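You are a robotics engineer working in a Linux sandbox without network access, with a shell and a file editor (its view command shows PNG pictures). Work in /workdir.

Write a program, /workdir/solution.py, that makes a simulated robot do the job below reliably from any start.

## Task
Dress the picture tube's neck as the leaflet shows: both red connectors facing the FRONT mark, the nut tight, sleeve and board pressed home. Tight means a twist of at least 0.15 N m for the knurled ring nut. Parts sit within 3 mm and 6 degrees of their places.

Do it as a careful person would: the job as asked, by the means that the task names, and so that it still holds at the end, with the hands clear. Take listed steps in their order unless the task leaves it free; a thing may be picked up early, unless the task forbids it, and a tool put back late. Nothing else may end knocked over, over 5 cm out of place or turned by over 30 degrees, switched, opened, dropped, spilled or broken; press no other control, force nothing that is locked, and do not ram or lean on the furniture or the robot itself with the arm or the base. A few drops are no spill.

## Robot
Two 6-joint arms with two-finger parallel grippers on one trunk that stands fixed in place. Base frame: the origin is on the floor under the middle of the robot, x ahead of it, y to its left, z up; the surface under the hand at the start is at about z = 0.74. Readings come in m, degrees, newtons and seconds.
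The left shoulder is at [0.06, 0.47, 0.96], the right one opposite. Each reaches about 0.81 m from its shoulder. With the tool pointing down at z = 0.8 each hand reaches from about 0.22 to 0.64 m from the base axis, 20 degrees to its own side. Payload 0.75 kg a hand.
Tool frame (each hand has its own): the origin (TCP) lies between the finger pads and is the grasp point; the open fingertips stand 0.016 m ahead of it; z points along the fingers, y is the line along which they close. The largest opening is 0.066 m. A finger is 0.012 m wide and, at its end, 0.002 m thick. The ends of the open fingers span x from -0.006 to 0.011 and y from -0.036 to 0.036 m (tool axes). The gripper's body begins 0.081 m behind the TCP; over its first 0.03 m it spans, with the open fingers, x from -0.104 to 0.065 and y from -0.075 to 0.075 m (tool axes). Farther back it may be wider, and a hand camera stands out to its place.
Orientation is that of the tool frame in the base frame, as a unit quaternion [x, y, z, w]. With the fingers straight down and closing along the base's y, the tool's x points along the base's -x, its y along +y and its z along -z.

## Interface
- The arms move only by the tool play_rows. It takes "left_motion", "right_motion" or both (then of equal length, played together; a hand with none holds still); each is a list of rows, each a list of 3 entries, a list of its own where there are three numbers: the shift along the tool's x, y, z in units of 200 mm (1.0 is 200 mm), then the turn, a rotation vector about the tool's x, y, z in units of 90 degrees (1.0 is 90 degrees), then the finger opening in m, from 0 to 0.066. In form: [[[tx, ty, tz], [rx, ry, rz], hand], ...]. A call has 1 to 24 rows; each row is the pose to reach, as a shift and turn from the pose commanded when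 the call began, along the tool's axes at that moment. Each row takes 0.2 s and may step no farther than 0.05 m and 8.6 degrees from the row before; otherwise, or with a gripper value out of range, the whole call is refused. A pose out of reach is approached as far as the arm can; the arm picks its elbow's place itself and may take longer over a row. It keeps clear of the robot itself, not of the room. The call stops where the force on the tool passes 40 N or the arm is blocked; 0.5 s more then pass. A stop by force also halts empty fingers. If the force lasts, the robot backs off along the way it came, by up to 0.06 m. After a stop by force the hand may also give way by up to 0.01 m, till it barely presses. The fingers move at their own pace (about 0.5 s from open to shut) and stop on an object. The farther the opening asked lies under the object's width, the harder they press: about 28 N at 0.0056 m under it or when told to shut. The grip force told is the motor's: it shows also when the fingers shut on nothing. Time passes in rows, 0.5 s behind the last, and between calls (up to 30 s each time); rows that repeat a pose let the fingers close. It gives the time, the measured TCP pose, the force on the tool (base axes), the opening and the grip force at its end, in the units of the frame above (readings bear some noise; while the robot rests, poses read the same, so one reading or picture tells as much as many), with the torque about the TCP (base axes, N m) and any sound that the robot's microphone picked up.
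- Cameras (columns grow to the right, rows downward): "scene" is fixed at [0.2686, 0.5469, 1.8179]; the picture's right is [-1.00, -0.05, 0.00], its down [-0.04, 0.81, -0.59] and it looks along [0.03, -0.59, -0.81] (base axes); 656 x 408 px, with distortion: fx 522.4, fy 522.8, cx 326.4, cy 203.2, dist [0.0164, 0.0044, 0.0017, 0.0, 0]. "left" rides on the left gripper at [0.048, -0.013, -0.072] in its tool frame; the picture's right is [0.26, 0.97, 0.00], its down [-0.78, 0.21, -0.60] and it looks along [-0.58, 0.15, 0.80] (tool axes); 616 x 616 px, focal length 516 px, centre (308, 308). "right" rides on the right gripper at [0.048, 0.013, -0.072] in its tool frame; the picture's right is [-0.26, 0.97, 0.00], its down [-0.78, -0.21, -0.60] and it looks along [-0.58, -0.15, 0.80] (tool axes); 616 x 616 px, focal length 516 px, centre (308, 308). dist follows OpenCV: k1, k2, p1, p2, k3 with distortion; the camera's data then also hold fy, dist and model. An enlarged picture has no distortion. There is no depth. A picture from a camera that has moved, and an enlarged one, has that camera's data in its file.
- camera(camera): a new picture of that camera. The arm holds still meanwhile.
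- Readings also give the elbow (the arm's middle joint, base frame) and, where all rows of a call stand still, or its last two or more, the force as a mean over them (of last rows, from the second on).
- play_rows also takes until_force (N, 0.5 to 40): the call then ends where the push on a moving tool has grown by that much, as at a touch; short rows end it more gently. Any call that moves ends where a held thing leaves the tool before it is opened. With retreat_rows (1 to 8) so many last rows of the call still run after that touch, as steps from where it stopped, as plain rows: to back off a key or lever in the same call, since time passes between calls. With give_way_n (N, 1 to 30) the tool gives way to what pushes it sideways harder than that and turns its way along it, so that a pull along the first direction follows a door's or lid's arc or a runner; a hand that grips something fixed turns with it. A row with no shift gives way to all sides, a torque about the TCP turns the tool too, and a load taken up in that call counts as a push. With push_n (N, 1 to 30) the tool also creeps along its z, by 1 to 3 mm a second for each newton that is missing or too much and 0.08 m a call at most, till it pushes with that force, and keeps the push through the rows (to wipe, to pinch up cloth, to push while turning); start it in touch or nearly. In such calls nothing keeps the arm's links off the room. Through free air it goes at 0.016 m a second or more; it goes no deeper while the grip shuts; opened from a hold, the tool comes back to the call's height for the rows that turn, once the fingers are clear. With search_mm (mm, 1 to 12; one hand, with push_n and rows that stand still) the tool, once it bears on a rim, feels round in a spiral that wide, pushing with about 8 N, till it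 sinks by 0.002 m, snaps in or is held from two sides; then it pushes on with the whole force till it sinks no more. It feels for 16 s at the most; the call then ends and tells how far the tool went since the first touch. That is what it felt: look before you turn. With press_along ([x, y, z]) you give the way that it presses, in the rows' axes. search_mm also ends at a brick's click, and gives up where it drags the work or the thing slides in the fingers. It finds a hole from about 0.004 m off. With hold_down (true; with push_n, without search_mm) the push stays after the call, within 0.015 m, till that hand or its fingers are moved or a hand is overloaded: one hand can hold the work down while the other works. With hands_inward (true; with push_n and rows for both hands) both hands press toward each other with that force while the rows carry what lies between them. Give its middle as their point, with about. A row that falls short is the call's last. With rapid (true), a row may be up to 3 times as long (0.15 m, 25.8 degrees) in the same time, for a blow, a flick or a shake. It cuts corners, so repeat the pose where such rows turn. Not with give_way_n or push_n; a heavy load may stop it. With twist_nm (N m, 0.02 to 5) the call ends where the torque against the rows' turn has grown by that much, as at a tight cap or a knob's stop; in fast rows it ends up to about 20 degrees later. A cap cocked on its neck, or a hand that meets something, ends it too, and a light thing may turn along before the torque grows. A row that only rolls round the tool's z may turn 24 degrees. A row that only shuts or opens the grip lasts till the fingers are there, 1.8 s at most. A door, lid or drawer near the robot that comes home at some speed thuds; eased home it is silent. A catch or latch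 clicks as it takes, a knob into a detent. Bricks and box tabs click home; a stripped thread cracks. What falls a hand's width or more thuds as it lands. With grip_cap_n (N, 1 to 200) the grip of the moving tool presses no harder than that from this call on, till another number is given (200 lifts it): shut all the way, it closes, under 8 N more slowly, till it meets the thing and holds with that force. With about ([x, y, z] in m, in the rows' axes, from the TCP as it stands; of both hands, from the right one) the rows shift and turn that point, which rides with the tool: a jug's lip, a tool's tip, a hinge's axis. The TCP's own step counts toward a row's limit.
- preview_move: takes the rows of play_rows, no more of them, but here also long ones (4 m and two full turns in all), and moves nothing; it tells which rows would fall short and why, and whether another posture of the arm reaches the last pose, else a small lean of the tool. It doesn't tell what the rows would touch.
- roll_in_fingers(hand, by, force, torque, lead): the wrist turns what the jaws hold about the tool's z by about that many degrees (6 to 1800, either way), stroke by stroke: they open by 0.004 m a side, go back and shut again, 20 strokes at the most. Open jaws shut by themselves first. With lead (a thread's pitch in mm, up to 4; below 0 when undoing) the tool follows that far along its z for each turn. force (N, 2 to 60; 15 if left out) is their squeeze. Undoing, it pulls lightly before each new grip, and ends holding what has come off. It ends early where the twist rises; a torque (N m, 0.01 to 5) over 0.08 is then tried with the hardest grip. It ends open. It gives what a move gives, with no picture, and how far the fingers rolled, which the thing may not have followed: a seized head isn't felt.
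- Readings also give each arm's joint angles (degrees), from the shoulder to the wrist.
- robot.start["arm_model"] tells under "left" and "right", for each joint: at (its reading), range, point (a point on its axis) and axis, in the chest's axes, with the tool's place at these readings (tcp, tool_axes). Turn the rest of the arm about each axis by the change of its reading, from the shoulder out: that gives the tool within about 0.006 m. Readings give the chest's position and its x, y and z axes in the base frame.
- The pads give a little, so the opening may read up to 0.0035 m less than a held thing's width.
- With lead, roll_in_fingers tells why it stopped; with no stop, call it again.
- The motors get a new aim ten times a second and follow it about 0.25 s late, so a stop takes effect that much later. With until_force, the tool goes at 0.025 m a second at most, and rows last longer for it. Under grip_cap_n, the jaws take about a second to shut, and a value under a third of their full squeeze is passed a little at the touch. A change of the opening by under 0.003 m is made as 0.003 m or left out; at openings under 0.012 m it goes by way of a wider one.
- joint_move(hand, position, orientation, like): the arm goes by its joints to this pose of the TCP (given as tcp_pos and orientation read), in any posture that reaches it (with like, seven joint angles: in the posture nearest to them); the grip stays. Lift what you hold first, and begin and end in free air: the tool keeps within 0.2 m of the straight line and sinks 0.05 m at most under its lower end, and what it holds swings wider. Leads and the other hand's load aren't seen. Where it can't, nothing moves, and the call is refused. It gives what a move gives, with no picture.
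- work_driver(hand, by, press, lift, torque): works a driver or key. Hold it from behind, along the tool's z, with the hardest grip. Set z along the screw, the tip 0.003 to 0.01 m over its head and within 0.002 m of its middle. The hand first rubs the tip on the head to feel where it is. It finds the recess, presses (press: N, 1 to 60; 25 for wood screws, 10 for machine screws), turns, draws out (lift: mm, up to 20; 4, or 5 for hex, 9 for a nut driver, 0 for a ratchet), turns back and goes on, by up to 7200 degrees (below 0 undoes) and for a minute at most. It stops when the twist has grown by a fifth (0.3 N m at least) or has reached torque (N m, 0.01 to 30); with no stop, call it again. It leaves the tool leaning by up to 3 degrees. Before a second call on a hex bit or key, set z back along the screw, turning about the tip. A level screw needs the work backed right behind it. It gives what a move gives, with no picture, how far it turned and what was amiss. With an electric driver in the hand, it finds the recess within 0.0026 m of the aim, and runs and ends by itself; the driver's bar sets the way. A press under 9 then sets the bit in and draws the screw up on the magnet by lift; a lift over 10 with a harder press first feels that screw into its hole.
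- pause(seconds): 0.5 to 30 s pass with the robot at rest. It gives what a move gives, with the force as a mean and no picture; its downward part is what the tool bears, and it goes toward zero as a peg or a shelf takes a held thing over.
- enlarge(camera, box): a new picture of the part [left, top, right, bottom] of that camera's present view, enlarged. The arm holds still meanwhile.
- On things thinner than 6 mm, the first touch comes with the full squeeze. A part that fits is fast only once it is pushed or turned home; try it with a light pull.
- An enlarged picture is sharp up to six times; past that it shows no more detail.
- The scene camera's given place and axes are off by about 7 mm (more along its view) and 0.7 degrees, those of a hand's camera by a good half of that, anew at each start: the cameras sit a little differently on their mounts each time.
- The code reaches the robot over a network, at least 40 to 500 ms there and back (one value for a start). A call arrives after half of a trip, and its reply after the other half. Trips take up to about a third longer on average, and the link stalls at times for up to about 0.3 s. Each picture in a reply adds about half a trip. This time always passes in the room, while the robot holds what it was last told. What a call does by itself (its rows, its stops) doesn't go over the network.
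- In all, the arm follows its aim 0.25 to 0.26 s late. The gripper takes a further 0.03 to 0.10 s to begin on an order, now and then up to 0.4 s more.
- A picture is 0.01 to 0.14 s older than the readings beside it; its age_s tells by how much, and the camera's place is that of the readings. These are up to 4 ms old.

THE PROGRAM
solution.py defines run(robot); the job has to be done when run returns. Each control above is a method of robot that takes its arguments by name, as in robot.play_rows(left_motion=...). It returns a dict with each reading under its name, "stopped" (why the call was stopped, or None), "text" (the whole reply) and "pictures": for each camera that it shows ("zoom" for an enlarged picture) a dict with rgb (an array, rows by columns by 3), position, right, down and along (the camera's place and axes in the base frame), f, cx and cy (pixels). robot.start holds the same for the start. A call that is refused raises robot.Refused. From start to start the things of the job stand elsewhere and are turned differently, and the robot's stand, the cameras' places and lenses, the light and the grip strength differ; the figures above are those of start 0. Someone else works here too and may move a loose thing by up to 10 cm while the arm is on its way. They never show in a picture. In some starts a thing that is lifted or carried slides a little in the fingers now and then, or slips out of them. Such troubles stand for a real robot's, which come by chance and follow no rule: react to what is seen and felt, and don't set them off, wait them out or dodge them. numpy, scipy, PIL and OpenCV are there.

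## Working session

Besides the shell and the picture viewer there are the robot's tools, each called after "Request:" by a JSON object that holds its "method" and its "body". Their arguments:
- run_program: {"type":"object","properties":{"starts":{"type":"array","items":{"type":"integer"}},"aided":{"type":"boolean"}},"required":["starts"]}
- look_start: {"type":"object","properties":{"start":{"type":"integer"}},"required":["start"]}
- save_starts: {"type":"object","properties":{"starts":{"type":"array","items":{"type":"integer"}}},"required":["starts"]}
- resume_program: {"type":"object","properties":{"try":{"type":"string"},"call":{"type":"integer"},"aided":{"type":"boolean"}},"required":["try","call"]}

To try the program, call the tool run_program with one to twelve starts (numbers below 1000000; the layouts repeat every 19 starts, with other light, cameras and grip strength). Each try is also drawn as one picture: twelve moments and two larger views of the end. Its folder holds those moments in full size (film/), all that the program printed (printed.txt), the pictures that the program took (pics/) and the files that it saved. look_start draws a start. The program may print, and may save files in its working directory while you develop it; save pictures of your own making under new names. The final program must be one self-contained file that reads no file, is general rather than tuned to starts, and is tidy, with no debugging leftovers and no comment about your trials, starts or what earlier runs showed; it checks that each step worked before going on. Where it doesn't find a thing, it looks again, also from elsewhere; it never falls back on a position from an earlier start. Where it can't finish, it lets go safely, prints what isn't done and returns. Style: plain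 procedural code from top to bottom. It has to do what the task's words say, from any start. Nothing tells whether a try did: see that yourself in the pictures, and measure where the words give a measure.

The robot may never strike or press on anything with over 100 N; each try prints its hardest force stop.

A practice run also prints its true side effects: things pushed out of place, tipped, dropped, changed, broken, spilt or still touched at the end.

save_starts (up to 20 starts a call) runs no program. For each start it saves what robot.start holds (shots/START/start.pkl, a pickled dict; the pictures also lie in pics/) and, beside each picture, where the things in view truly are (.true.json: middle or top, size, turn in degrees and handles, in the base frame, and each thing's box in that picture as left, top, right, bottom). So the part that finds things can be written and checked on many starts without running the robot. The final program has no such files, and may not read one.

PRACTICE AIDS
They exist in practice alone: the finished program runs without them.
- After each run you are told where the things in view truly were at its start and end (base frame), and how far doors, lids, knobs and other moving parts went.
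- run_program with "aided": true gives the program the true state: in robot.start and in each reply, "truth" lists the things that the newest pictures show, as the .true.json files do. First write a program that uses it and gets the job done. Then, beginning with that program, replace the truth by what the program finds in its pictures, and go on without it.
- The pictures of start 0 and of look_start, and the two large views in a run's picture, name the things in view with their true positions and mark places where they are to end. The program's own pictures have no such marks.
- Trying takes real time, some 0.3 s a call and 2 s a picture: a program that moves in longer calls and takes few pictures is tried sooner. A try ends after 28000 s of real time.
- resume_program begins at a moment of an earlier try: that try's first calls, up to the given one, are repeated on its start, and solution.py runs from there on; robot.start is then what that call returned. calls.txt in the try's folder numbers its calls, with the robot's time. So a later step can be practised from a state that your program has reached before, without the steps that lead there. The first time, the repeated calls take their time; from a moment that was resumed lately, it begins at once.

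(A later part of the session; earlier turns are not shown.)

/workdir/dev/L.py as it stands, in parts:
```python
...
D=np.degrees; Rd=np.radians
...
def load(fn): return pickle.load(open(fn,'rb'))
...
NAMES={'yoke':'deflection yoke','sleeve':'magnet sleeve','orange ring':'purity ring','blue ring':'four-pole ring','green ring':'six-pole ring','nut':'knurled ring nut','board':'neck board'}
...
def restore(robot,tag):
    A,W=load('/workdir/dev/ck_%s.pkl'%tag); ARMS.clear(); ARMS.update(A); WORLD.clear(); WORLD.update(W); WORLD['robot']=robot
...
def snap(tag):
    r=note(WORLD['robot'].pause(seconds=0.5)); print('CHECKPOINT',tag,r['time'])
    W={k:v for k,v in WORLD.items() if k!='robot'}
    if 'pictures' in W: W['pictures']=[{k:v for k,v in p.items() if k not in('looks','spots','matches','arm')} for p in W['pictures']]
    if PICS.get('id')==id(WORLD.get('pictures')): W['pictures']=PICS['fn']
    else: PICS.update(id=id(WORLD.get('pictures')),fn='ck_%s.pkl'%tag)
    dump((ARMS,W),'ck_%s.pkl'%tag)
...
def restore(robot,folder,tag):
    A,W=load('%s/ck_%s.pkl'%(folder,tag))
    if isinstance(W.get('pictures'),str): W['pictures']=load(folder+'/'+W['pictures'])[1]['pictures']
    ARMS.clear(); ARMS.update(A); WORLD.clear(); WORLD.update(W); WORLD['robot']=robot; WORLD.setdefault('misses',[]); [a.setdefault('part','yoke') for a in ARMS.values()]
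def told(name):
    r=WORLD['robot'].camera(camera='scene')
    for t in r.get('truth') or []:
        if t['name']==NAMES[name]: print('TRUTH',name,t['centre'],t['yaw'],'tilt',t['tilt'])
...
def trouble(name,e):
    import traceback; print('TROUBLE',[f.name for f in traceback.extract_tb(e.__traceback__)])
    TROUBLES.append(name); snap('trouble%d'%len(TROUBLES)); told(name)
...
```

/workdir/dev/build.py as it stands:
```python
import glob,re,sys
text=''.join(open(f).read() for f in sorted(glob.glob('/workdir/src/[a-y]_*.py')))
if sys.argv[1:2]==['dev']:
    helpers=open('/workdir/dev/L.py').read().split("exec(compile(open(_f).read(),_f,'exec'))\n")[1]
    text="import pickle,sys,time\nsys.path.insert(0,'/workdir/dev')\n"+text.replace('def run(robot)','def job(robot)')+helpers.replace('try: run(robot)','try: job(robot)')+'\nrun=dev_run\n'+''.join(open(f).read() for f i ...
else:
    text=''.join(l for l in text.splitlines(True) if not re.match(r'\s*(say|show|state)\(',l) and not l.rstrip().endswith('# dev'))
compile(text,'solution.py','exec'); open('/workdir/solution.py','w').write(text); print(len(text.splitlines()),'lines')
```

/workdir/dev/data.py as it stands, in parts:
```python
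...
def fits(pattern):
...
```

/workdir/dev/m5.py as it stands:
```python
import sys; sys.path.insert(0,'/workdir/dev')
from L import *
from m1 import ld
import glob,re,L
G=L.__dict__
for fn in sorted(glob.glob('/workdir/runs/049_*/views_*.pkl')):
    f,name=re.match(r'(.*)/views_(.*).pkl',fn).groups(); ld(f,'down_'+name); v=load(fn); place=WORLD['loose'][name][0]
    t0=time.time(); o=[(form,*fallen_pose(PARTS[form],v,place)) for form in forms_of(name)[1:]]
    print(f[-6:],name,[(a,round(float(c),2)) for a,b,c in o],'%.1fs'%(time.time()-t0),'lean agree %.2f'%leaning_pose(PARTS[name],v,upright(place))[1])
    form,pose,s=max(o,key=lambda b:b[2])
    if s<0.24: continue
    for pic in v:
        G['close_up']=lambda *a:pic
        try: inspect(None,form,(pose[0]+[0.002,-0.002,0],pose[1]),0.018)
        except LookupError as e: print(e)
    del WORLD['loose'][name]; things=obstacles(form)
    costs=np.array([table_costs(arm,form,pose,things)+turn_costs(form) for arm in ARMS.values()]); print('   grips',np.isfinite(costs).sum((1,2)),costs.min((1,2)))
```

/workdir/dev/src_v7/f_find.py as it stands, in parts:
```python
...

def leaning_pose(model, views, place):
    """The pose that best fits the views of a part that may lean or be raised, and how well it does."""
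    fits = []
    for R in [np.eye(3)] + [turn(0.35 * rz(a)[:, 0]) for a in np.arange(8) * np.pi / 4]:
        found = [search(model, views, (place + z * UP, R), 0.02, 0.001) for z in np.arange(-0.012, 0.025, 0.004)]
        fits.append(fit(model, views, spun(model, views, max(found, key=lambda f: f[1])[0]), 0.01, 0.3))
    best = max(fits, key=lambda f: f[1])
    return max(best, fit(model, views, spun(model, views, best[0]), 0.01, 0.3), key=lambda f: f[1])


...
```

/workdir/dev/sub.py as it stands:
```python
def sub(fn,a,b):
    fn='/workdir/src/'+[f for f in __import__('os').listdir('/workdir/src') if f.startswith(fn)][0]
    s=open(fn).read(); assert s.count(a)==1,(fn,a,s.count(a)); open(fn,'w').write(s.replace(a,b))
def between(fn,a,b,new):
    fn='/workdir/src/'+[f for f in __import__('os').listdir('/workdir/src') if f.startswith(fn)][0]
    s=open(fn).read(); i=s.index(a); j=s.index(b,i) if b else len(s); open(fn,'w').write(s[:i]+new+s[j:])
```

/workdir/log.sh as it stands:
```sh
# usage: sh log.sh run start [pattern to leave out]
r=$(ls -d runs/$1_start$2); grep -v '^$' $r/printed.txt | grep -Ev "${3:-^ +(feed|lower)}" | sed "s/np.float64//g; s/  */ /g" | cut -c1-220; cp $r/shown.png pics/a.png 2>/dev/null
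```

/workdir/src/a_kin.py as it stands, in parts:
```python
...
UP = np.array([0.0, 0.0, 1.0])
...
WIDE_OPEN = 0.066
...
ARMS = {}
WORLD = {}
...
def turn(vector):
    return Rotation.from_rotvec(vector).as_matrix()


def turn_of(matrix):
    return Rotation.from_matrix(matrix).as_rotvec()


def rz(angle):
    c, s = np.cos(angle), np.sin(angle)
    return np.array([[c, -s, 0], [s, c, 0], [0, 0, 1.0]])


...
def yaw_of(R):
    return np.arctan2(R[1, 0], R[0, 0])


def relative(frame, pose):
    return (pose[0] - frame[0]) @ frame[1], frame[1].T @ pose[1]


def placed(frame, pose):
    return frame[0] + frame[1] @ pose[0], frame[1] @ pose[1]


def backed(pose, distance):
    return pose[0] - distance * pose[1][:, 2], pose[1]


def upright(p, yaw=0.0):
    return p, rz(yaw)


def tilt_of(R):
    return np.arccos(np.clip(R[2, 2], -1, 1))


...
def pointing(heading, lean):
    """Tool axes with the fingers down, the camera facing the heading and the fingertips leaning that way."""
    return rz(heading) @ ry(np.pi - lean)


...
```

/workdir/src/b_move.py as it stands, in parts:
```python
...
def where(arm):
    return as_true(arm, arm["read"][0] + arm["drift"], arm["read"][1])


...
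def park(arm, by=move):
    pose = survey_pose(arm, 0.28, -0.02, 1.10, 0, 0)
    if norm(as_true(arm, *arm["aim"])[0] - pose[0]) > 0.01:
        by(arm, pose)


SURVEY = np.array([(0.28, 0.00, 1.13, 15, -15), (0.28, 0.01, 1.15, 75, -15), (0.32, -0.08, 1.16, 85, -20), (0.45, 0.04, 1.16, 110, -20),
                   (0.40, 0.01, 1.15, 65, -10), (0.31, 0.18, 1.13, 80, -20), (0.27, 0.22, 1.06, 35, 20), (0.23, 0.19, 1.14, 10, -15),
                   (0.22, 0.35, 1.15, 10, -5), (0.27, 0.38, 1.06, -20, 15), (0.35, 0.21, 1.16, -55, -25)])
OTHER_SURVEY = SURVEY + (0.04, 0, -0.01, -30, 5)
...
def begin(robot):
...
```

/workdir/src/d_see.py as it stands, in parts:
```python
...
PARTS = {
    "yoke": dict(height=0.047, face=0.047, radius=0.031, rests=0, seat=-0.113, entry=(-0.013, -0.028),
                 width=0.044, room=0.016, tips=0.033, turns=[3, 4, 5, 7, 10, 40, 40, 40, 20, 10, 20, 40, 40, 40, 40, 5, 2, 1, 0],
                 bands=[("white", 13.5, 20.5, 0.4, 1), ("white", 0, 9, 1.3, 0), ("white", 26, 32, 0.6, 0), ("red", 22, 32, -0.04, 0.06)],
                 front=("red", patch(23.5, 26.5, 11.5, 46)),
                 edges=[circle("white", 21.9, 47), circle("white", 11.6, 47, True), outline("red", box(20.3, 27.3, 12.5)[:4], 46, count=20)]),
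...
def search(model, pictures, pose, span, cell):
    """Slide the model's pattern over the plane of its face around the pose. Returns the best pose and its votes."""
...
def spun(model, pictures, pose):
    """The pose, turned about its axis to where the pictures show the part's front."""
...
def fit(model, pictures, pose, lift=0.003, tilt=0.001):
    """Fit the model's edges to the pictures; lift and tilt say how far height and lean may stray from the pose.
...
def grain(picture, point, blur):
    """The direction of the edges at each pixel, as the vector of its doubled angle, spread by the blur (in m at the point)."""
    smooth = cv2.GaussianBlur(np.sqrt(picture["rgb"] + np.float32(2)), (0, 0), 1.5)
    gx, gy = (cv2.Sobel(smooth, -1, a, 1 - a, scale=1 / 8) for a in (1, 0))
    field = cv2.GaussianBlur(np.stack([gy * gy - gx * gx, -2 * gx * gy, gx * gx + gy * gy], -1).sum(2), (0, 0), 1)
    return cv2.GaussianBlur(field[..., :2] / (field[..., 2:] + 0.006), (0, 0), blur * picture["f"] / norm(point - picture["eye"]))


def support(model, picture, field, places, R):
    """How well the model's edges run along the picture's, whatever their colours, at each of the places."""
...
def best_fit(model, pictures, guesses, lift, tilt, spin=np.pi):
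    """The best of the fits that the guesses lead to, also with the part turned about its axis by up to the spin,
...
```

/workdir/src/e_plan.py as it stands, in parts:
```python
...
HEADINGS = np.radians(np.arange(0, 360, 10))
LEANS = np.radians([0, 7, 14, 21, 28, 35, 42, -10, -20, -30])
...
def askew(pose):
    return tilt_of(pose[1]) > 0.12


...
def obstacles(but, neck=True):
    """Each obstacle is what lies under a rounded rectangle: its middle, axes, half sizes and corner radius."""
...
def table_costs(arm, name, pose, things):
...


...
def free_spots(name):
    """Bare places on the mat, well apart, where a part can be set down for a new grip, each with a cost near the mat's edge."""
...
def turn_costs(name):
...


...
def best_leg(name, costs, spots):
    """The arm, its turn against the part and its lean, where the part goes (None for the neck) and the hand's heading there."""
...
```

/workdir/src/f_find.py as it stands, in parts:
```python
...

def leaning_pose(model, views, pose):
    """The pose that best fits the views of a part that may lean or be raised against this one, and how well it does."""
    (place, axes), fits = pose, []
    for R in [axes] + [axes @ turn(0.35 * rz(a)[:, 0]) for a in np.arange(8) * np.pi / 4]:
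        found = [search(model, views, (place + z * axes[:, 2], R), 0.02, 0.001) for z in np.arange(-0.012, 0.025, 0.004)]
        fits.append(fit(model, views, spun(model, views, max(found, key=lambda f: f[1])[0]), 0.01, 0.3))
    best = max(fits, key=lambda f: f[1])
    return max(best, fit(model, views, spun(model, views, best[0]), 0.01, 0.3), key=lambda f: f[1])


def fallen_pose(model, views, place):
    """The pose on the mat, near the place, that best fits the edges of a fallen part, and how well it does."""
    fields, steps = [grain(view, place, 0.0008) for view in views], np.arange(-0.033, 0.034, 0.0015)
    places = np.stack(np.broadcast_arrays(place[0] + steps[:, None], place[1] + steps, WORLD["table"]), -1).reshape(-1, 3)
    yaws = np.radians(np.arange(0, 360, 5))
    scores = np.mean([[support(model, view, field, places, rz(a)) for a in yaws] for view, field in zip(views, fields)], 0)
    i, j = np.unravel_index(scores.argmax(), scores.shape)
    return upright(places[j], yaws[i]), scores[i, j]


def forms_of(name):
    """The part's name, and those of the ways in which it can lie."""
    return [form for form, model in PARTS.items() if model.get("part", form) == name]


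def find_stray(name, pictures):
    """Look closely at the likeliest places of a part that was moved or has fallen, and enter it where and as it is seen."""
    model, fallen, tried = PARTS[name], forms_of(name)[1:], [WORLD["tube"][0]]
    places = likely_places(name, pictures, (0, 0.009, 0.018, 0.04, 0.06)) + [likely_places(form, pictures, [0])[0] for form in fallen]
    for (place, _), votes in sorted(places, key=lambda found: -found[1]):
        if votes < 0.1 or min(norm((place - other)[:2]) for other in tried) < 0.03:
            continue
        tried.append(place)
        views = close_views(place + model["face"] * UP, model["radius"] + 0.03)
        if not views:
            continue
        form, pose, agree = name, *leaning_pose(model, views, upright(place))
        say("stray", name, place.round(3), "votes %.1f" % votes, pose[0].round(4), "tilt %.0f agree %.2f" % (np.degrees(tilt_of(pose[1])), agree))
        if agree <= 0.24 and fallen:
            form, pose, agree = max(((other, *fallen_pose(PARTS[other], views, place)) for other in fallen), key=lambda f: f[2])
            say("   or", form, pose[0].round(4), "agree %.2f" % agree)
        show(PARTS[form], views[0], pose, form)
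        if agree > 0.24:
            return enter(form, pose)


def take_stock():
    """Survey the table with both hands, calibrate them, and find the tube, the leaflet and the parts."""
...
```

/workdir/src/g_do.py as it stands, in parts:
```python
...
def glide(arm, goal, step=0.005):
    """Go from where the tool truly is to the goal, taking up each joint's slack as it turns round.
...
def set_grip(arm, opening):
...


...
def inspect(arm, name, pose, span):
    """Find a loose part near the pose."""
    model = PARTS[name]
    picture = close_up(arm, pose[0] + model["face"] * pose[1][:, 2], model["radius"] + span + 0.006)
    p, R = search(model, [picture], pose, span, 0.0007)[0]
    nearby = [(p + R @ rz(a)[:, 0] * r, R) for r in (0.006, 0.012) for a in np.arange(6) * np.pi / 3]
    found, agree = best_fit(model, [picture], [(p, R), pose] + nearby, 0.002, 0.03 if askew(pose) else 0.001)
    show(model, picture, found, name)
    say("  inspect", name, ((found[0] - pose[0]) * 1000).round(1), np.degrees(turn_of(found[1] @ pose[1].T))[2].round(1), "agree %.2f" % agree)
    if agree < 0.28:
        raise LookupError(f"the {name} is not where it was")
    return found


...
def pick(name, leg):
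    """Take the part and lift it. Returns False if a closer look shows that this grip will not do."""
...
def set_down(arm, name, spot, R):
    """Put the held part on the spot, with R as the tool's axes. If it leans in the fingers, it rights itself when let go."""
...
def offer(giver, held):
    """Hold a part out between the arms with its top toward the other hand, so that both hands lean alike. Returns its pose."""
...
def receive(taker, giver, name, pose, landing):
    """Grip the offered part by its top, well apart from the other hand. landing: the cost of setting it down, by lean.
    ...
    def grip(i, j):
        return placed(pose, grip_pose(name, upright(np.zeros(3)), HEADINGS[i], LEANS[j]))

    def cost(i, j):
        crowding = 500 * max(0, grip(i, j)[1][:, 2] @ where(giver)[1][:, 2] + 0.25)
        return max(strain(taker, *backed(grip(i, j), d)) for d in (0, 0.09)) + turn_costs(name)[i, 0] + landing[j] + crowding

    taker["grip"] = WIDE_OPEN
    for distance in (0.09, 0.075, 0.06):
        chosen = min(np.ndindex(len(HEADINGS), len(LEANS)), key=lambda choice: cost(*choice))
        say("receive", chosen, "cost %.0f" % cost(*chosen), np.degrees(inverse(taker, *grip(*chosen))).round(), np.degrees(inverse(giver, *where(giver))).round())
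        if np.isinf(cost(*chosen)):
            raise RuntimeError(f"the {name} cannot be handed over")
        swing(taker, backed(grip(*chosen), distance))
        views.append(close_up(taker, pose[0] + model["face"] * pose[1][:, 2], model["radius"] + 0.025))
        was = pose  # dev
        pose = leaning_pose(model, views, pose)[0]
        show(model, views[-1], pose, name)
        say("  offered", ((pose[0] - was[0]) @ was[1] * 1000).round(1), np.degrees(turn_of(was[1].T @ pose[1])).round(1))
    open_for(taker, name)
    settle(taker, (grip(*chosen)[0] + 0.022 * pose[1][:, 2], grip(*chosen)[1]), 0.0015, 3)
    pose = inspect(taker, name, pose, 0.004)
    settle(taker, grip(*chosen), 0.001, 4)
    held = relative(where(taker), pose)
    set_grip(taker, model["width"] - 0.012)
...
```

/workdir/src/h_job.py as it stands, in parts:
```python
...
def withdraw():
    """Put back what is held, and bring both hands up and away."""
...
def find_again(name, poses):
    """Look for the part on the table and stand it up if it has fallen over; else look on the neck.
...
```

```bash
cd /workdir && python3 - <<'E'
import sys; sys.path.insert(0,'dev')
from sub import *
between('f','def fallen_pose','def forms_of','''def fallen_pose(model, views, pose, span, spin):
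    """The pose on the mat, shifted and turned from this one by up to the span and the spin, that best fits the edges of
    a fallen part, and how well it does."""
    (x, y, _), steps = pose[0], np.arange(-span, span + 0.001, 0.0015)
    places = np.stack(np.broadcast_arrays(x + steps[:, None], y + steps, WORLD["table"]), -1).reshape(-1, 3)
    fields, yaws = [grain(view, pose[0], 0.0007) for view in views], yaw_of(pose[1]) + np.arange(-spin, spin + 0.01, 0.1)
    scores = np.mean([[support(model, view, field, places, rz(a)) for a in yaws] for view, field in zip(views, fields)], 0)
    i, j = np.unravel_index(scores.argmax(), scores.shape)
    return upright(places[j], yaws[i]), scores[i, j]


''')
sub('f','''            form, pose, agree = max(((other, *fallen_pose(PARTS[other], views, place)) for other in fallen), key=lambda f: f[2])
''','''            fits = [(other, *fallen_pose(PARTS[other], views, upright(place), 0.033, np.pi)) for other in fallen]
            form, pose, agree = max(fits, key=lambda f: f[2])
''')
sub('g','''    p, R = search(model, [picture], pose, span, 0.0007)[0]
    nearby = [(p + R @ rz(a)[:, 0] * r, R) for r in (0.006, 0.012) for a in np.arange(6) * np.pi / 3]
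    found, agree = best_fit(model, [picture], [(p, R), pose] + nearby, 0.002, 0.03 if askew(pose) else 0.001)
''','''    if "lies" in model:
        found, agree = fallen_pose(model, [picture], pose, 0.0045, 0)
    else:
        p, R = search(model, [picture], pose, span, 0.0007)[0]
        nearby = [(p + R @ rz(a)[:, 0] * r, R) for r in (0.006, 0.012) for a in np.arange(6) * np.pi / 3]
        found, agree = best_fit(model, [picture], [(p, R), pose] + nearby, 0.002, 0.03 if askew(pose) else 0.001)
''')
E
sed -i "s/fallen_pose(PARTS\[form\],v,place)/fallen_pose(PARTS[form],v,upright(place),0.033,np.pi)/" dev/m5.py; python3 dev/m5.py; for a in "049 1 down_board" "049 1 down_sleeve" "049 1 down_yoke" "049 2 down_sleeve" "049 3 down_board" "049 3 down_yoke" "049 0 down_sleeve" "049 0 down_yoke"; do echo $a $(sh dev/callof.sh $a); done; cat dev/callof.sh
```

```text
start0 sleeve [('toppled sleeve', 0.4), ('upturned sleeve', 0.12)] 9.1s lean agree 0.11
#0  inspect toppled sleeve [-1.5  1.5  0. ] 0.0 agree 0.37
#1  inspect toppled sleeve [-1.5  0.   0. ] 0.0 agree 0.39
#2  inspect toppled sleeve [-1.5  1.5  0. ] 0.0 agree 0.40
#3  inspect toppled sleeve [-1.5  1.5  0. ] 0.0 agree 0.42
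   grips [0 0] [inf inf]
start0 yoke [('toppled yoke', 0.53)] 5.3s lean agree 0.10
#4  inspect toppled yoke [-3.   4.5  0. ] 0.0 agree 0.62
#5  inspect toppled yoke [-1.5  1.5  0. ] 0.0 agree 0.54
#6  inspect toppled yoke [-1.5  3.   0. ] 0.0 agree 0.64
#7  inspect toppled yoke [-3.   4.5  0. ] 0.0 agree 0.58
   grips [26 23] [19.3262 26.0684]
start1 board [('upturned board', 0.64)] 5.1s lean agree 0.09
#8  inspect upturned board [-3.  0.  0.] 0.0 agree 0.79
#9  inspect upturned board [-3.   1.5  0. ] 0.0 agree 0.73
#10  inspect upturned board [-3.   1.5  0. ] 0.0 agree 0.74
#11  inspect upturned board [-3.   1.5  0. ] 0.0 agree 0.74
   grips [  1 252] [36.1556  0.    ]
start1 sleeve [('toppled sleeve', 0.42), ('upturned sleeve', 0.11)] 9.8s lean agree 0.13
#12  inspect toppled sleeve [-1.5  1.5  0. ] 0.0 agree 0.32
#13  inspect toppled sleeve [-1.5  3.   0. ] 0.0 agree 0.42
#14  inspect toppled sleeve [-1.5  1.5  0. ] 0.0 agree 0.43
#15  inspect toppled sleeve [-1.5  3.   0. ] 0.0 agree 0.43
   grips [ 0 19] [   inf 1.8023]
start1 yoke [('toppled yoke', 0.59)] 5.3s lean agree 0.12
#16  inspect toppled yoke [-1.5  3.   0. ] 0.0 agree 0.55
#17  inspect toppled yoke [-3.  0.  0.] 0.0 agree 0.63
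#18  inspect toppled yoke [-1.5  1.5  0. ] 0.0 agree 0.65
#19  inspect toppled yoke [-1.5  3.   0. ] 0.0 agree 0.60
   grips [ 0 27] [   inf 2.3591]
start2 sleeve [('toppled sleeve', 0.14), ('upturned sleeve', 0.58)] 9.5s lean agree 0.18
#20  inspect upturned sleeve [-1.5  3.   0. ] 0.0 agree 0.70
#21  inspect upturned sleeve [-1.5  3.   0. ] 0.0 agree 0.64
#22  inspect upturned sleeve [-3.  3.  0.] 0.0 agree 0.65
#23  inspect upturned sleeve [-1.5  1.5  0. ] 0.0 agree 0.65
   grips [  0 264] [   inf 0.1369]
start3 board [('upturned board', 0.14)] 5.5s lean agree 0.49
start3 yoke [('toppled yoke', 0.56)] 4.9s lean agree 0.14
#24  inspect toppled yoke [-3.   1.5  0. ] 0.0 agree 0.60
#25  inspect toppled yoke [-4.5  1.5  0. ] 0.0 agree 0.54
#26  inspect toppled yoke [-3.  3.  0.] 0.0 agree 0.70
#27  inspect toppled yoke [3. 3. 0.] 0.0 agree 0.53
   grips [ 0 27] [    inf 19.3087]
049 1 down_board 648 1239.2 s pause
049 1 down_sleeve 403 726.5 s pause
049 1 down_yoke 673 1291.0 s pause
049 2 down_sleeve 299 603.0 s pause
049 3 down_board 781 1706.8 s pause
049 3 down_yoke 1031 2264.7 s pause
049 0 down_sleeve 387 742.7 s pause
049 0 down_yoke 986 1926.1 s pause
# usage: sh dev/callof.sh run start tag
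t=$(grep "CHECKPOINT $3 " runs/$1_start$2/printed.txt | awk '{print $NF}'); grep " $t s pause" runs/$1_start$2/calls.txt
```

```bash
cd /workdir && sed -i 's/fallen_pose(model, \[picture\], pose, 0.0045, 0)/fallen_pose(model, [picture], pose, 0.006, 0)/' src/g_do.py && cat > dev/x7.py <<'E'
def job(robot):
    restore(robot,'/workdir/runs/049_start1','down_yoke')
    for name in ('board','sleeve','yoke'):
        try: find_again(name,SURVEY)
        except (LookupError,RuntimeError) as e: print('Looking again',e); trouble(name,e); withdraw()
        told(name); print(name,WORLD['loose'].get(name))
E
python3 dev/build.py dev dev/x7.py
```

```text
1743 lines
```

Request:
{"method": "resume_program", "body": {"try": "049_start1", "call": 673, "aided": true}}

```text
start 1: the program ran to its end; ended at 2011 s after 324 calls; force stops 0; side effects: none; picture: runs/051_start1/film.png
truly, at the start (base frame, m): deflection yoke middle [0.529, 0.116, 0.763], turned -81.0 degrees; purity ring middle [0.447, -0.392, 0.76], turned -73.0 degrees; four-pole ring middle [0.443, -0.258, 0.76], turned -108.0 degrees; six-pole ring middle [0.445, -0.326, 0.76], turned -83.0 degrees; magnet sleeve middle [0.405, 0.221, 0.756], turned -120.0 degrees; knurled ring nut middle [0.317, -0.191, 0.745], turned 37.0 degrees; neck board middle [0.359, 0.118, 0.754], turned -157.0 degrees
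truly, at the end (base frame, m): deflection yoke middle [0.283, 0.094, 0.763], turned -2.0 degrees; purity ring middle [0.447, -0.392, 0.76], turned -73.0 degrees; four-pole ring middle [0.443, -0.258, 0.76], turned -108.0 degrees; six-pole ring middle [0.445, -0.326, 0.76], turned -83.0 degrees; magnet sleeve middle [0.325, -0.35, 0.756], turned 59.0 degrees; knurled ring nut middle [0.317, -0.191, 0.745], turned 37.0 degrees; neck board middle [0.346, -0.269, 0.754], turned 90.0 degrees
```

```bash
cd /workdir; sh log.sh 051 1 'settle|feed|lower|^found' | head -90
```

```text
stray board [0.267 0.163 0.739] votes 4.1 [0.2886 0.156 0.7654] tilt 17 agree 0.05
 or upturned board [0.267 0.1615 0.739 ] agree 0.88
#0stand up upturned board left lean 0 turn 10 cost 0
#1 inspect upturned board [0. 0. 0.] 0.0 agree 0.87
#2 inspect upturned board [-1.5 0. 0. ] 0.0 agree 0.81
#3 held upturned board [ 4.2 -0.3 33.6] moved [ 0.7 -0.9 -0.5] [ 0. -0. -0.] sure 0.88 open 26.3
#4 held upturned board [ 4.2 -0.3 33.6] moved [ 0. -0. -0.] [ 0. 0. -0.] sure 0.93 open 26.3
receive (0, 3) cost 4 [ 42. 15. 65. 53. 53. 110.] [-41. 18. 76. -94. 49. 96.]
#5 offered [-2.2 0.8 2. ] [ 1.4 -0.3 104.2]
receive (0, 8) cost 15 [ 35. 26. 57. 79. 73. -15.] [-41. 18. 75. -94. 49. 96.]
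#6 offered [-0.2 -0.9 -0.6] [-1. 0. 0.8]
receive (0, 8) cost 14 [ 35. 26. 57. 78. 73. -15.] [-41. 18. 75. -94. 49. 96.]
#7 offered [-0.3 0.3 0.6] [1.4 1.3 0. ]
#8 inspect board [ 0.4 -2.5 -0.4] 0.5 agree 0.63
#9 held board [-7.2 -0. 36.7] moved [ 0. -0. 1.] [0. 0. 0.] sure 0.62 open 27.0
#10 held board [-7.2 -0. 36.7] moved [-0. -0. -0.] [ 0. -0. 0.] sure 0.65 open 27.0
TRUTH board [0.346, -0.269, 0.754] 90.0 tilt 0
board (array([ 0.3404, -0.27 , 0.739 ]), array([[ 1. , -0.0014, 0. ],
 [ 0.0014, 1. , 0. ],
 [ 0. , 0. , 1. ]]))
stray sleeve [0.307 0.259 0.739] votes 8.4 [0.3061 0.2529 0.7448] tilt 22 agree 0.15
 or toppled sleeve [0.298 0.262 0.739] agree 0.39
#11stand up toppled sleeve left lean 0 turn 0 cost 2
#12 inspect toppled sleeve [0. 0. 0.] 0.0 agree 0.45
#13 inspect toppled sleeve [0. 0. 0.] 0.0 agree 0.40
#14 held toppled sleeve [ 2. -0.3 32.5] moved [-1.7 -1. 0.7] [ 0. -0. 0.] sure 0.48 open 41.0
#15 held toppled sleeve [ 2. -0.3 32.5] moved [-0. 0. 0.] [-0. 0. 0.] sure 0.51 open 41.0
receive (8, 1) cost 1 [48. 19. 69. 33. 49. 49.] [-45. 23. 66. -44. 55. 60.]
#16 offered [-3.7 -2.5 14.5] [10.9 1.8 -1.2]
receive (7, 1) cost 1 [52. 13. 76. 19. 39. 73.] [-45. 23. 66. -44. 55. 61.]
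#17 offered [ 1.8 0. -8.4] [-1.8 -1.8 0. ]
receive (9, 1) cost 1 [52. 15. 76. 22. 39. 50.] [-45. 23. 66. -44. 55. 60.]
#18 offered [-0. 0.2 -1.2] [-0.2 2.6 0. ]
#19 inspect sleeve [-1.6 -0.3 -0. ] -0.2 agree 0.44
#20 held sleeve [ 5.8 -0.4 32.6] moved [-1. -0.4 3.8] [ 2.6 -1.5 -0.3] sure 0.48 open 28.1
#21 held sleeve [ 5.8 -0.4 32.6] moved [-0. 0. -0.] [-0. 0. -0.] sure 0.51 open 28.1
TRUTH sleeve [0.325, -0.35, 0.756] 59.0 tilt 0
sleeve (array([ 0.3167, -0.3522, 0.739 ]), array([[-0.8646, -0.5024, 0. ],
 [ 0.5024, -0.8646, 0. ],
 [ 0. , 0. , 1. ]]))
stray yoke [0.339 0.151 0.739] votes 8.4 [0.3233 0.1435 0.733 ] tilt 13 agree 0.11
 or toppled yoke [0.339 0.1525 0.739 ] agree 0.61
#22stand up toppled yoke left lean 0 turn 0 cost 0
#23 inspect toppled yoke [ 0. -1.5 0. ] 0.0 agree 0.73
#24 inspect toppled yoke [0. 0. 0.] 0.0 agree 0.75
#25 held toppled yoke [ 3.9 -0.4 34.8] moved [ 1.2 -0.4 -0.4] [0. 0. 0.] sure 0.82 open 52.4
#26 held toppled yoke [ 3.9 -0.4 34.8] moved [ 0. -0. -0.] [ 0. -0. 0.] sure 0.87 open 52.4
receive (18, 1) cost 16 [ 43. 19. 72. 49. 54. -65.] [-47. 27. 60. -38. 57. 54.]
#27 offered [ 2.7 -0.6 2.8] [ 1.2 -0.8 -69.4]
receive (19, 2) cost 19 [47. 13. 79. 37. 39. 4.] [-47. 27. 60. -38. 57. 54.]
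#28 offered [-1. -1.8 -1.1] [-1.7 0.7 -0. ]
receive (19, 1) cost 17 [45. 16. 74. 39. 48. 2.] [-47. 27. 60. -38. 57. 54.]
#29 offered [0.6 0.9 0.7] [ 0.8 -0.5 0.4]
#30 inspect yoke [0.9 1.4 0.3] 0.3 agree 0.80
#31 held yoke [ 8.9 -0.4 49.9] moved [ 0.3 -0.4 0.5] [0.7 0.7 2.1] sure 0.83 open 42.6
#32 held yoke [ 9. -0.4 49.9] moved [ 0.1 0. -0. ] [-0.2 0. -1.5] sure 0.87 open 42.6
TRUTH yoke [0.283, 0.094, 0.763] -2.0 tilt 0
yoke (array([0.2811, 0.0927, 0.739 ]), array([[-0.01 , 0.9999, 0. ],
 [-0.9999, -0.01 , 0. ],
 [ 0. , 0. , 1. ]]))
```

View /workdir/pics/a.png

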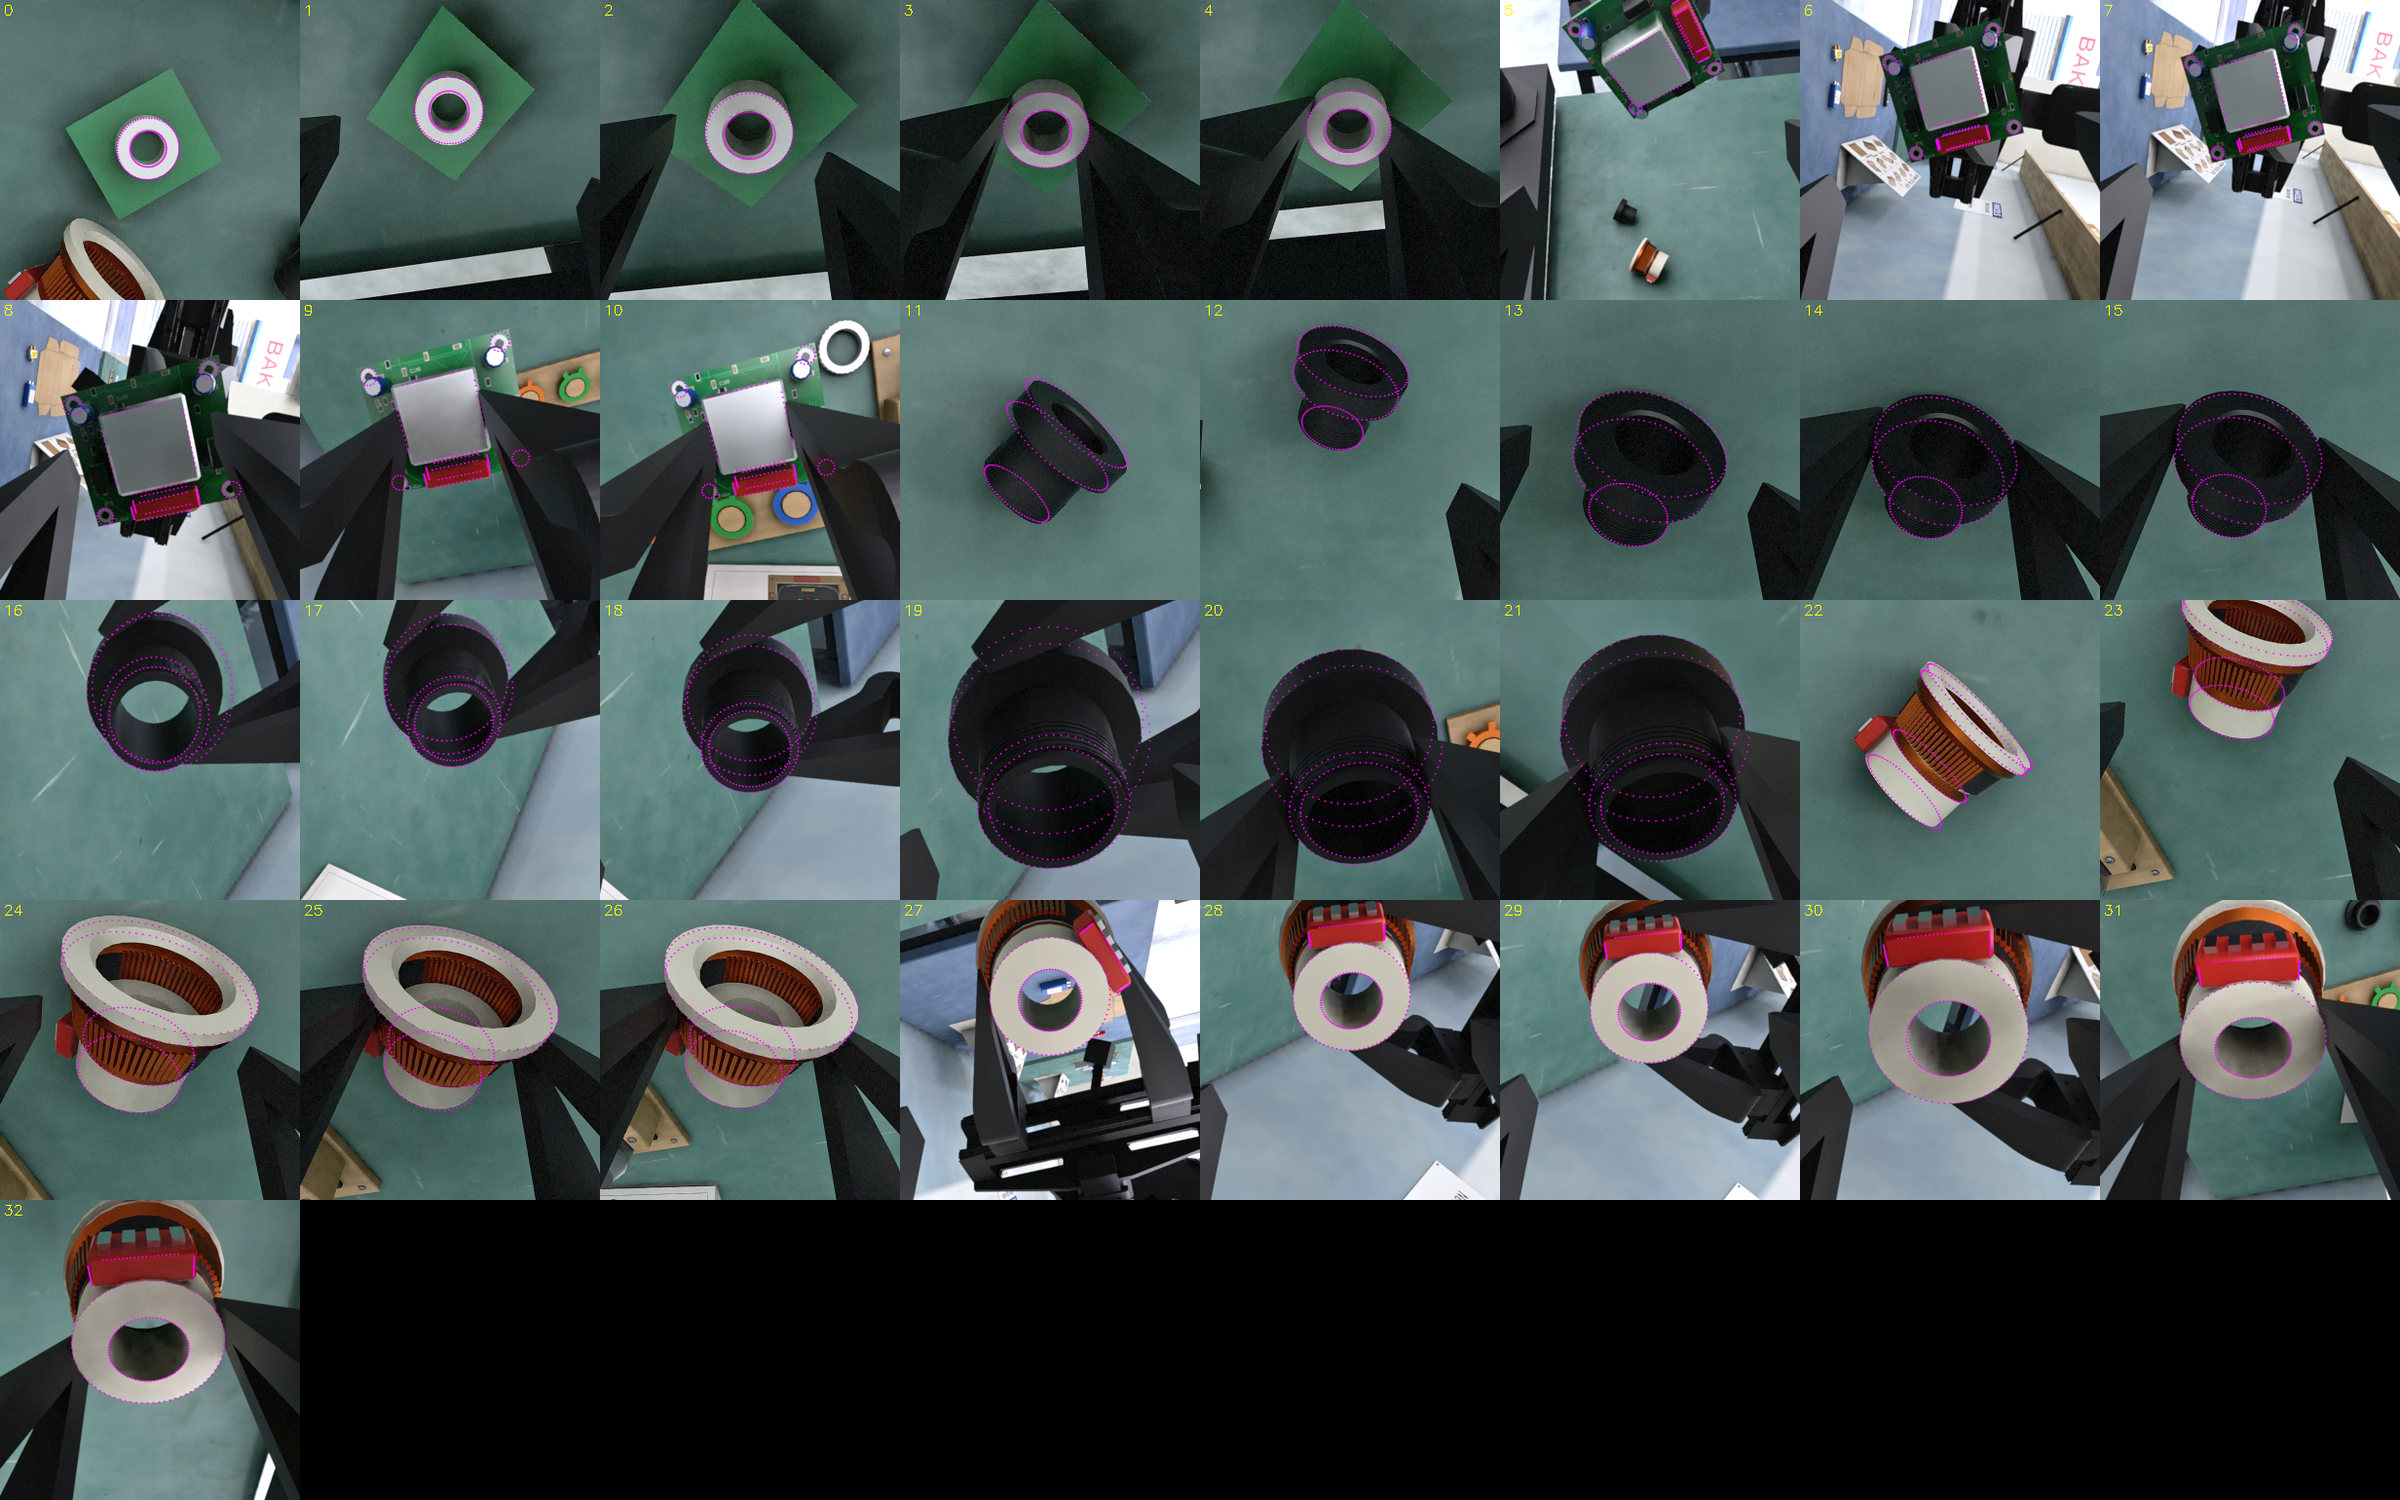

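```bash
cd /workdir && cat > dev/m6.py <<'E'
import sys; sys.path.insert(0,'/workdir/dev')
from L import *
F=load('/workdir/runs/051_start1/fits.pkl'); rng=np.random.default_rng(0)
for idx,ref,dz in (((5,7),8,0),((16,18),19,-0.004),((27,29),30,0)):
    name=F[ref][0]; model=PARTS[name]; T=F[ref][2]; T=(T[0]+dz*T[1][:,2],T[1])
    for k in range(5):
        pose=(T[0]+rng.normal(0,0.003,3),T[1]@turn(rng.normal(0,0.04,3))@rz(rng.uniform(0,6.28))); views=[]; out=[]
        for i in idx:
            views.append(F[i][1]); p,R=spun(model,views,pose)
            pose,a=best_fit(model,views,[(p,R)]+[(p+R@rz(a)[:,0]*0.005,R) for a in np.arange(6)*np.pi/3],0.003,0.03)
            out.append('%s %s %.2f'%(((pose[0]-T[0])@T[1]*1000).round(1),D(turn_of(T[1].T@pose[1])).round(0) if 'front' in model else D(tilt_of(T[1].T@pose[1])).round(),a))
        print(name,' | '.join(out))
E
python3 dev/m6.py
```

```text
board [ 0.3  2.1 -1.2] [ 0. -1. -2.] 0.59 | [ 0.2  0.3 -3.3] [-0. -2. -1.] 0.54
board [ 0.1  1.9 -1.2] [-0. -1. -2.] 0.58 | [ 0.2  0.3 -3.3] [-0. -2. -1.] 0.54
board [ 0.   1.7 -1.5] [-0. -0. -2.] 0.57 | [ 0.1  0.3 -3.1] [-0. -2. -1.] 0.54
board [ 0.3  2.3 -0.8] [ 0. -1. -2.] 0.58 | [ 0.2  0.3 -3.3] [-0. -2. -1.] 0.54
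board [ 0.1  1.4 -2. ] [-0. -1. -2.] 0.58 | [ 0.2  0.3 -3.3] [-0. -2. -1.] 0.54
sleeve [-1.1  4.1  2.6] 2.0 0.37 | [ 0.5  4.3 -0.3] 1.0 0.38
sleeve [ 0.9  4.1 -3.6] 2.0 0.40 | [ 0.7  1.5 -0.1] 5.0 0.54
sleeve [ 0.7  4.7 -2.2] 0.0 0.44 | [ 1.   3.6 -0.9] 2.0 0.47
sleeve [ 1.1  3.6 -1.8] 3.0 0.49 | [ 0.9  1.4 -0.1] 6.0 0.55
sleeve [ 0.9  3.6 -0.1] 4.0 0.32 | [-0.3  1.8  3.7] 1.0 0.37
yoke [-1.  -0.9 -1. ] [-0.  1. -2.] 0.83 | [0.6 0.6 0.8] [ 1. -0. -2.] 0.82
yoke [ 0.5 -0.1 -0.1] [ 0. -0. -2.] 0.84 | [0.9 0.7 0.9] [ 1. -1. -2.] 0.82
yoke [1.4 1.2 1. ] [ 2. -1. -1.] 0.86 | [2.  0.6 1.5] [ 1. -2. -1.] 0.82
yoke [-0.  -0.4 -0.4] [ 0.  0. -2.] 0.85 | [0.7 0.6 0.8] [ 1. -0. -2.] 0.82
yoke [1.1 0.8 0.6] [ 1. -1. -2.] 0.84 | [1.2 0.7 1. ] [ 1. -1. -1.] 0.82
```

```bash
cd /workdir && python3 - <<'E'
import sys; sys.path.insert(0,'dev')
from sub import *
between('f','def leaning_pose','        fits.append(fit(model, views, spun','''def leaning_pose(model, views, place):
    """The pose that best fits the views of a part that may lean or be raised, and how well it does."""
    fits = []
    for R in [np.eye(3)] + [turn(0.35 * rz(a)[:, 0]) for a in np.arange(8) * np.pi / 4]:
        found = [search(model, views, (place + z * UP, R), 0.02, 0.001) for z in np.arange(-0.012, 0.025, 0.004)]
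''')
sub('f','leaning_pose(model, views, upright(place))','leaning_pose(model, views, place)')
sub('a','''def upright(p''','''def around(pose, *radii):
    """The pose, and six others beside it at each of the radii."""
    return [pose] + [(pose[0] + pose[1] @ rz(a)[:, 0] * r, pose[1]) for r in radii for a in np.arange(6) * np.pi / 3]


def upright(p''')
sub('g','''        p, R = search(model, [picture], pose, span, 0.0007)[0]
        nearby = [(p + R @ rz(a)[:, 0] * r, R) for r in (0.006, 0.012) for a in np.arange(6) * np.pi / 3]
        found, agree = best_fit(model, [picture], [(p, R), pose] + nearby, 0.002, 0.03 if askew(pose) else 0.001)
''','''        guesses = around(search(model, [picture], pose, span, 0.0007)[0], 0.006, 0.012) + [pose]
        found, agree = best_fit(model, [picture], guesses, 0.002, 0.03 if askew(pose) else 0.001)
''')
sub('g','for distance in (0.09, 0.075, 0.06):','for distance in (0.085, 0.06):')
sub('g','pose = leaning_pose(model, views, pose)[0]','pose = best_fit(model, views, around(spun(model, views, pose), 0.005), 0.003, 0.03)[0]')
E
sed -i 's/leaning_pose(PARTS\[name\],v,upright(place))/leaning_pose(PARTS[name],v,place)/' dev/m5.py
cat > dev/x8.py <<'E'
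def knock(name,form,rng):
    global best_fit,inspect
    things=obstacles(name); costs=np.array([table_costs(arm,name,WORLD['loose'][name],things)+turn_costs(name) for arm in ARMS.values()])
    leg=best_leg(name,costs[:,None,None],[None]); [park(a) for a in ARMS.values()]
    if not pick(name,leg): raise LookupError('test grip')
    giver,taker=sorted(ARMS.values(),key=lambda arm:arm is not leg['arm'])
    spots,risks=free_spots(form); spots=[s for s,r in zip(spots,risks) if r<25]
    landing=np.array([table_costs(taker,form,upright(s),things) for s in spots]); landing=np.where(landing<40,rng.uniform(0,10,landing.shape),np.inf)
    b0,i0=best_fit,inspect; best_fit=lambda m,v,g,*a:(g[0],1); inspect=lambda a,n,p,s:p
    lies=PARTS[form]['lies']; lies=(rz(a:=rng.choice([-1,1])*rng.uniform(0,0.3)+np.pi*(giver['load'][1][0,0]>0))@np.zeros(3),rz(a)),lies
    held=placed(placed(giver['load'],lies[0]),relative(lies[1],upright(np.zeros(3))))
    try:
        lean=receive(taker,giver,form,offer(giver,held),landing.min((0,1)))
        spot,heading=np.unravel_index(landing[...,lean].argmin(),landing.shape[:2]); WORLD['put_back']=spots[spot],pointing(HEADINGS[heading],LEANS[lean])
    finally:
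        best_fit,inspect=b0,i0
        for arm in sorted(ARMS.values(),key=lambda arm:arm['load'] is not None):
            set_grip(arm,arm['grip'] if arm['load'] else WIDE_OPEN); glide(arm,backed(where(arm),0.05),0.01); park(arm,swing)
    set_down(taker,form,*WORLD['put_back']); withdraw()
def true_of(name):
    for cam in ('scene','left','right'):
        for t in WORLD['robot'].camera(camera=cam).get('truth') or []:
            if t['name']==NAMES[name]: return t['centre'],t['tilt']
def job(robot):
    begin(robot); take_stock(); snap('stock'); rng=np.random.default_rng(int(WORLD['tube'][0][0]*1e7))
    for form in ('upturned board',str(rng.choice(['toppled sleeve','toppled sleeve','upturned sleeve'])),'toppled yoke'):
        name=PARTS[form]['part']
        try: knock(name,form,rng)
        except (LookupError,RuntimeError) as e: print('The test knock failed',form,e); withdraw()
        print('The knocked',form,true_of(name)); snap('down_'+name)
        for k in range(3):
            try: find_again(name,SURVEY if k%2==0 else OTHER_SURVEY); break
            except LookupError as e: print('Looking again:',e); trouble(name,e)
            except RuntimeError as e: print('Stopped',e); break
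        withdraw(); print('The result',name,true_of(name))
E
python3 dev/build.py dev dev/x8.py
```

```text
1776 lines
```

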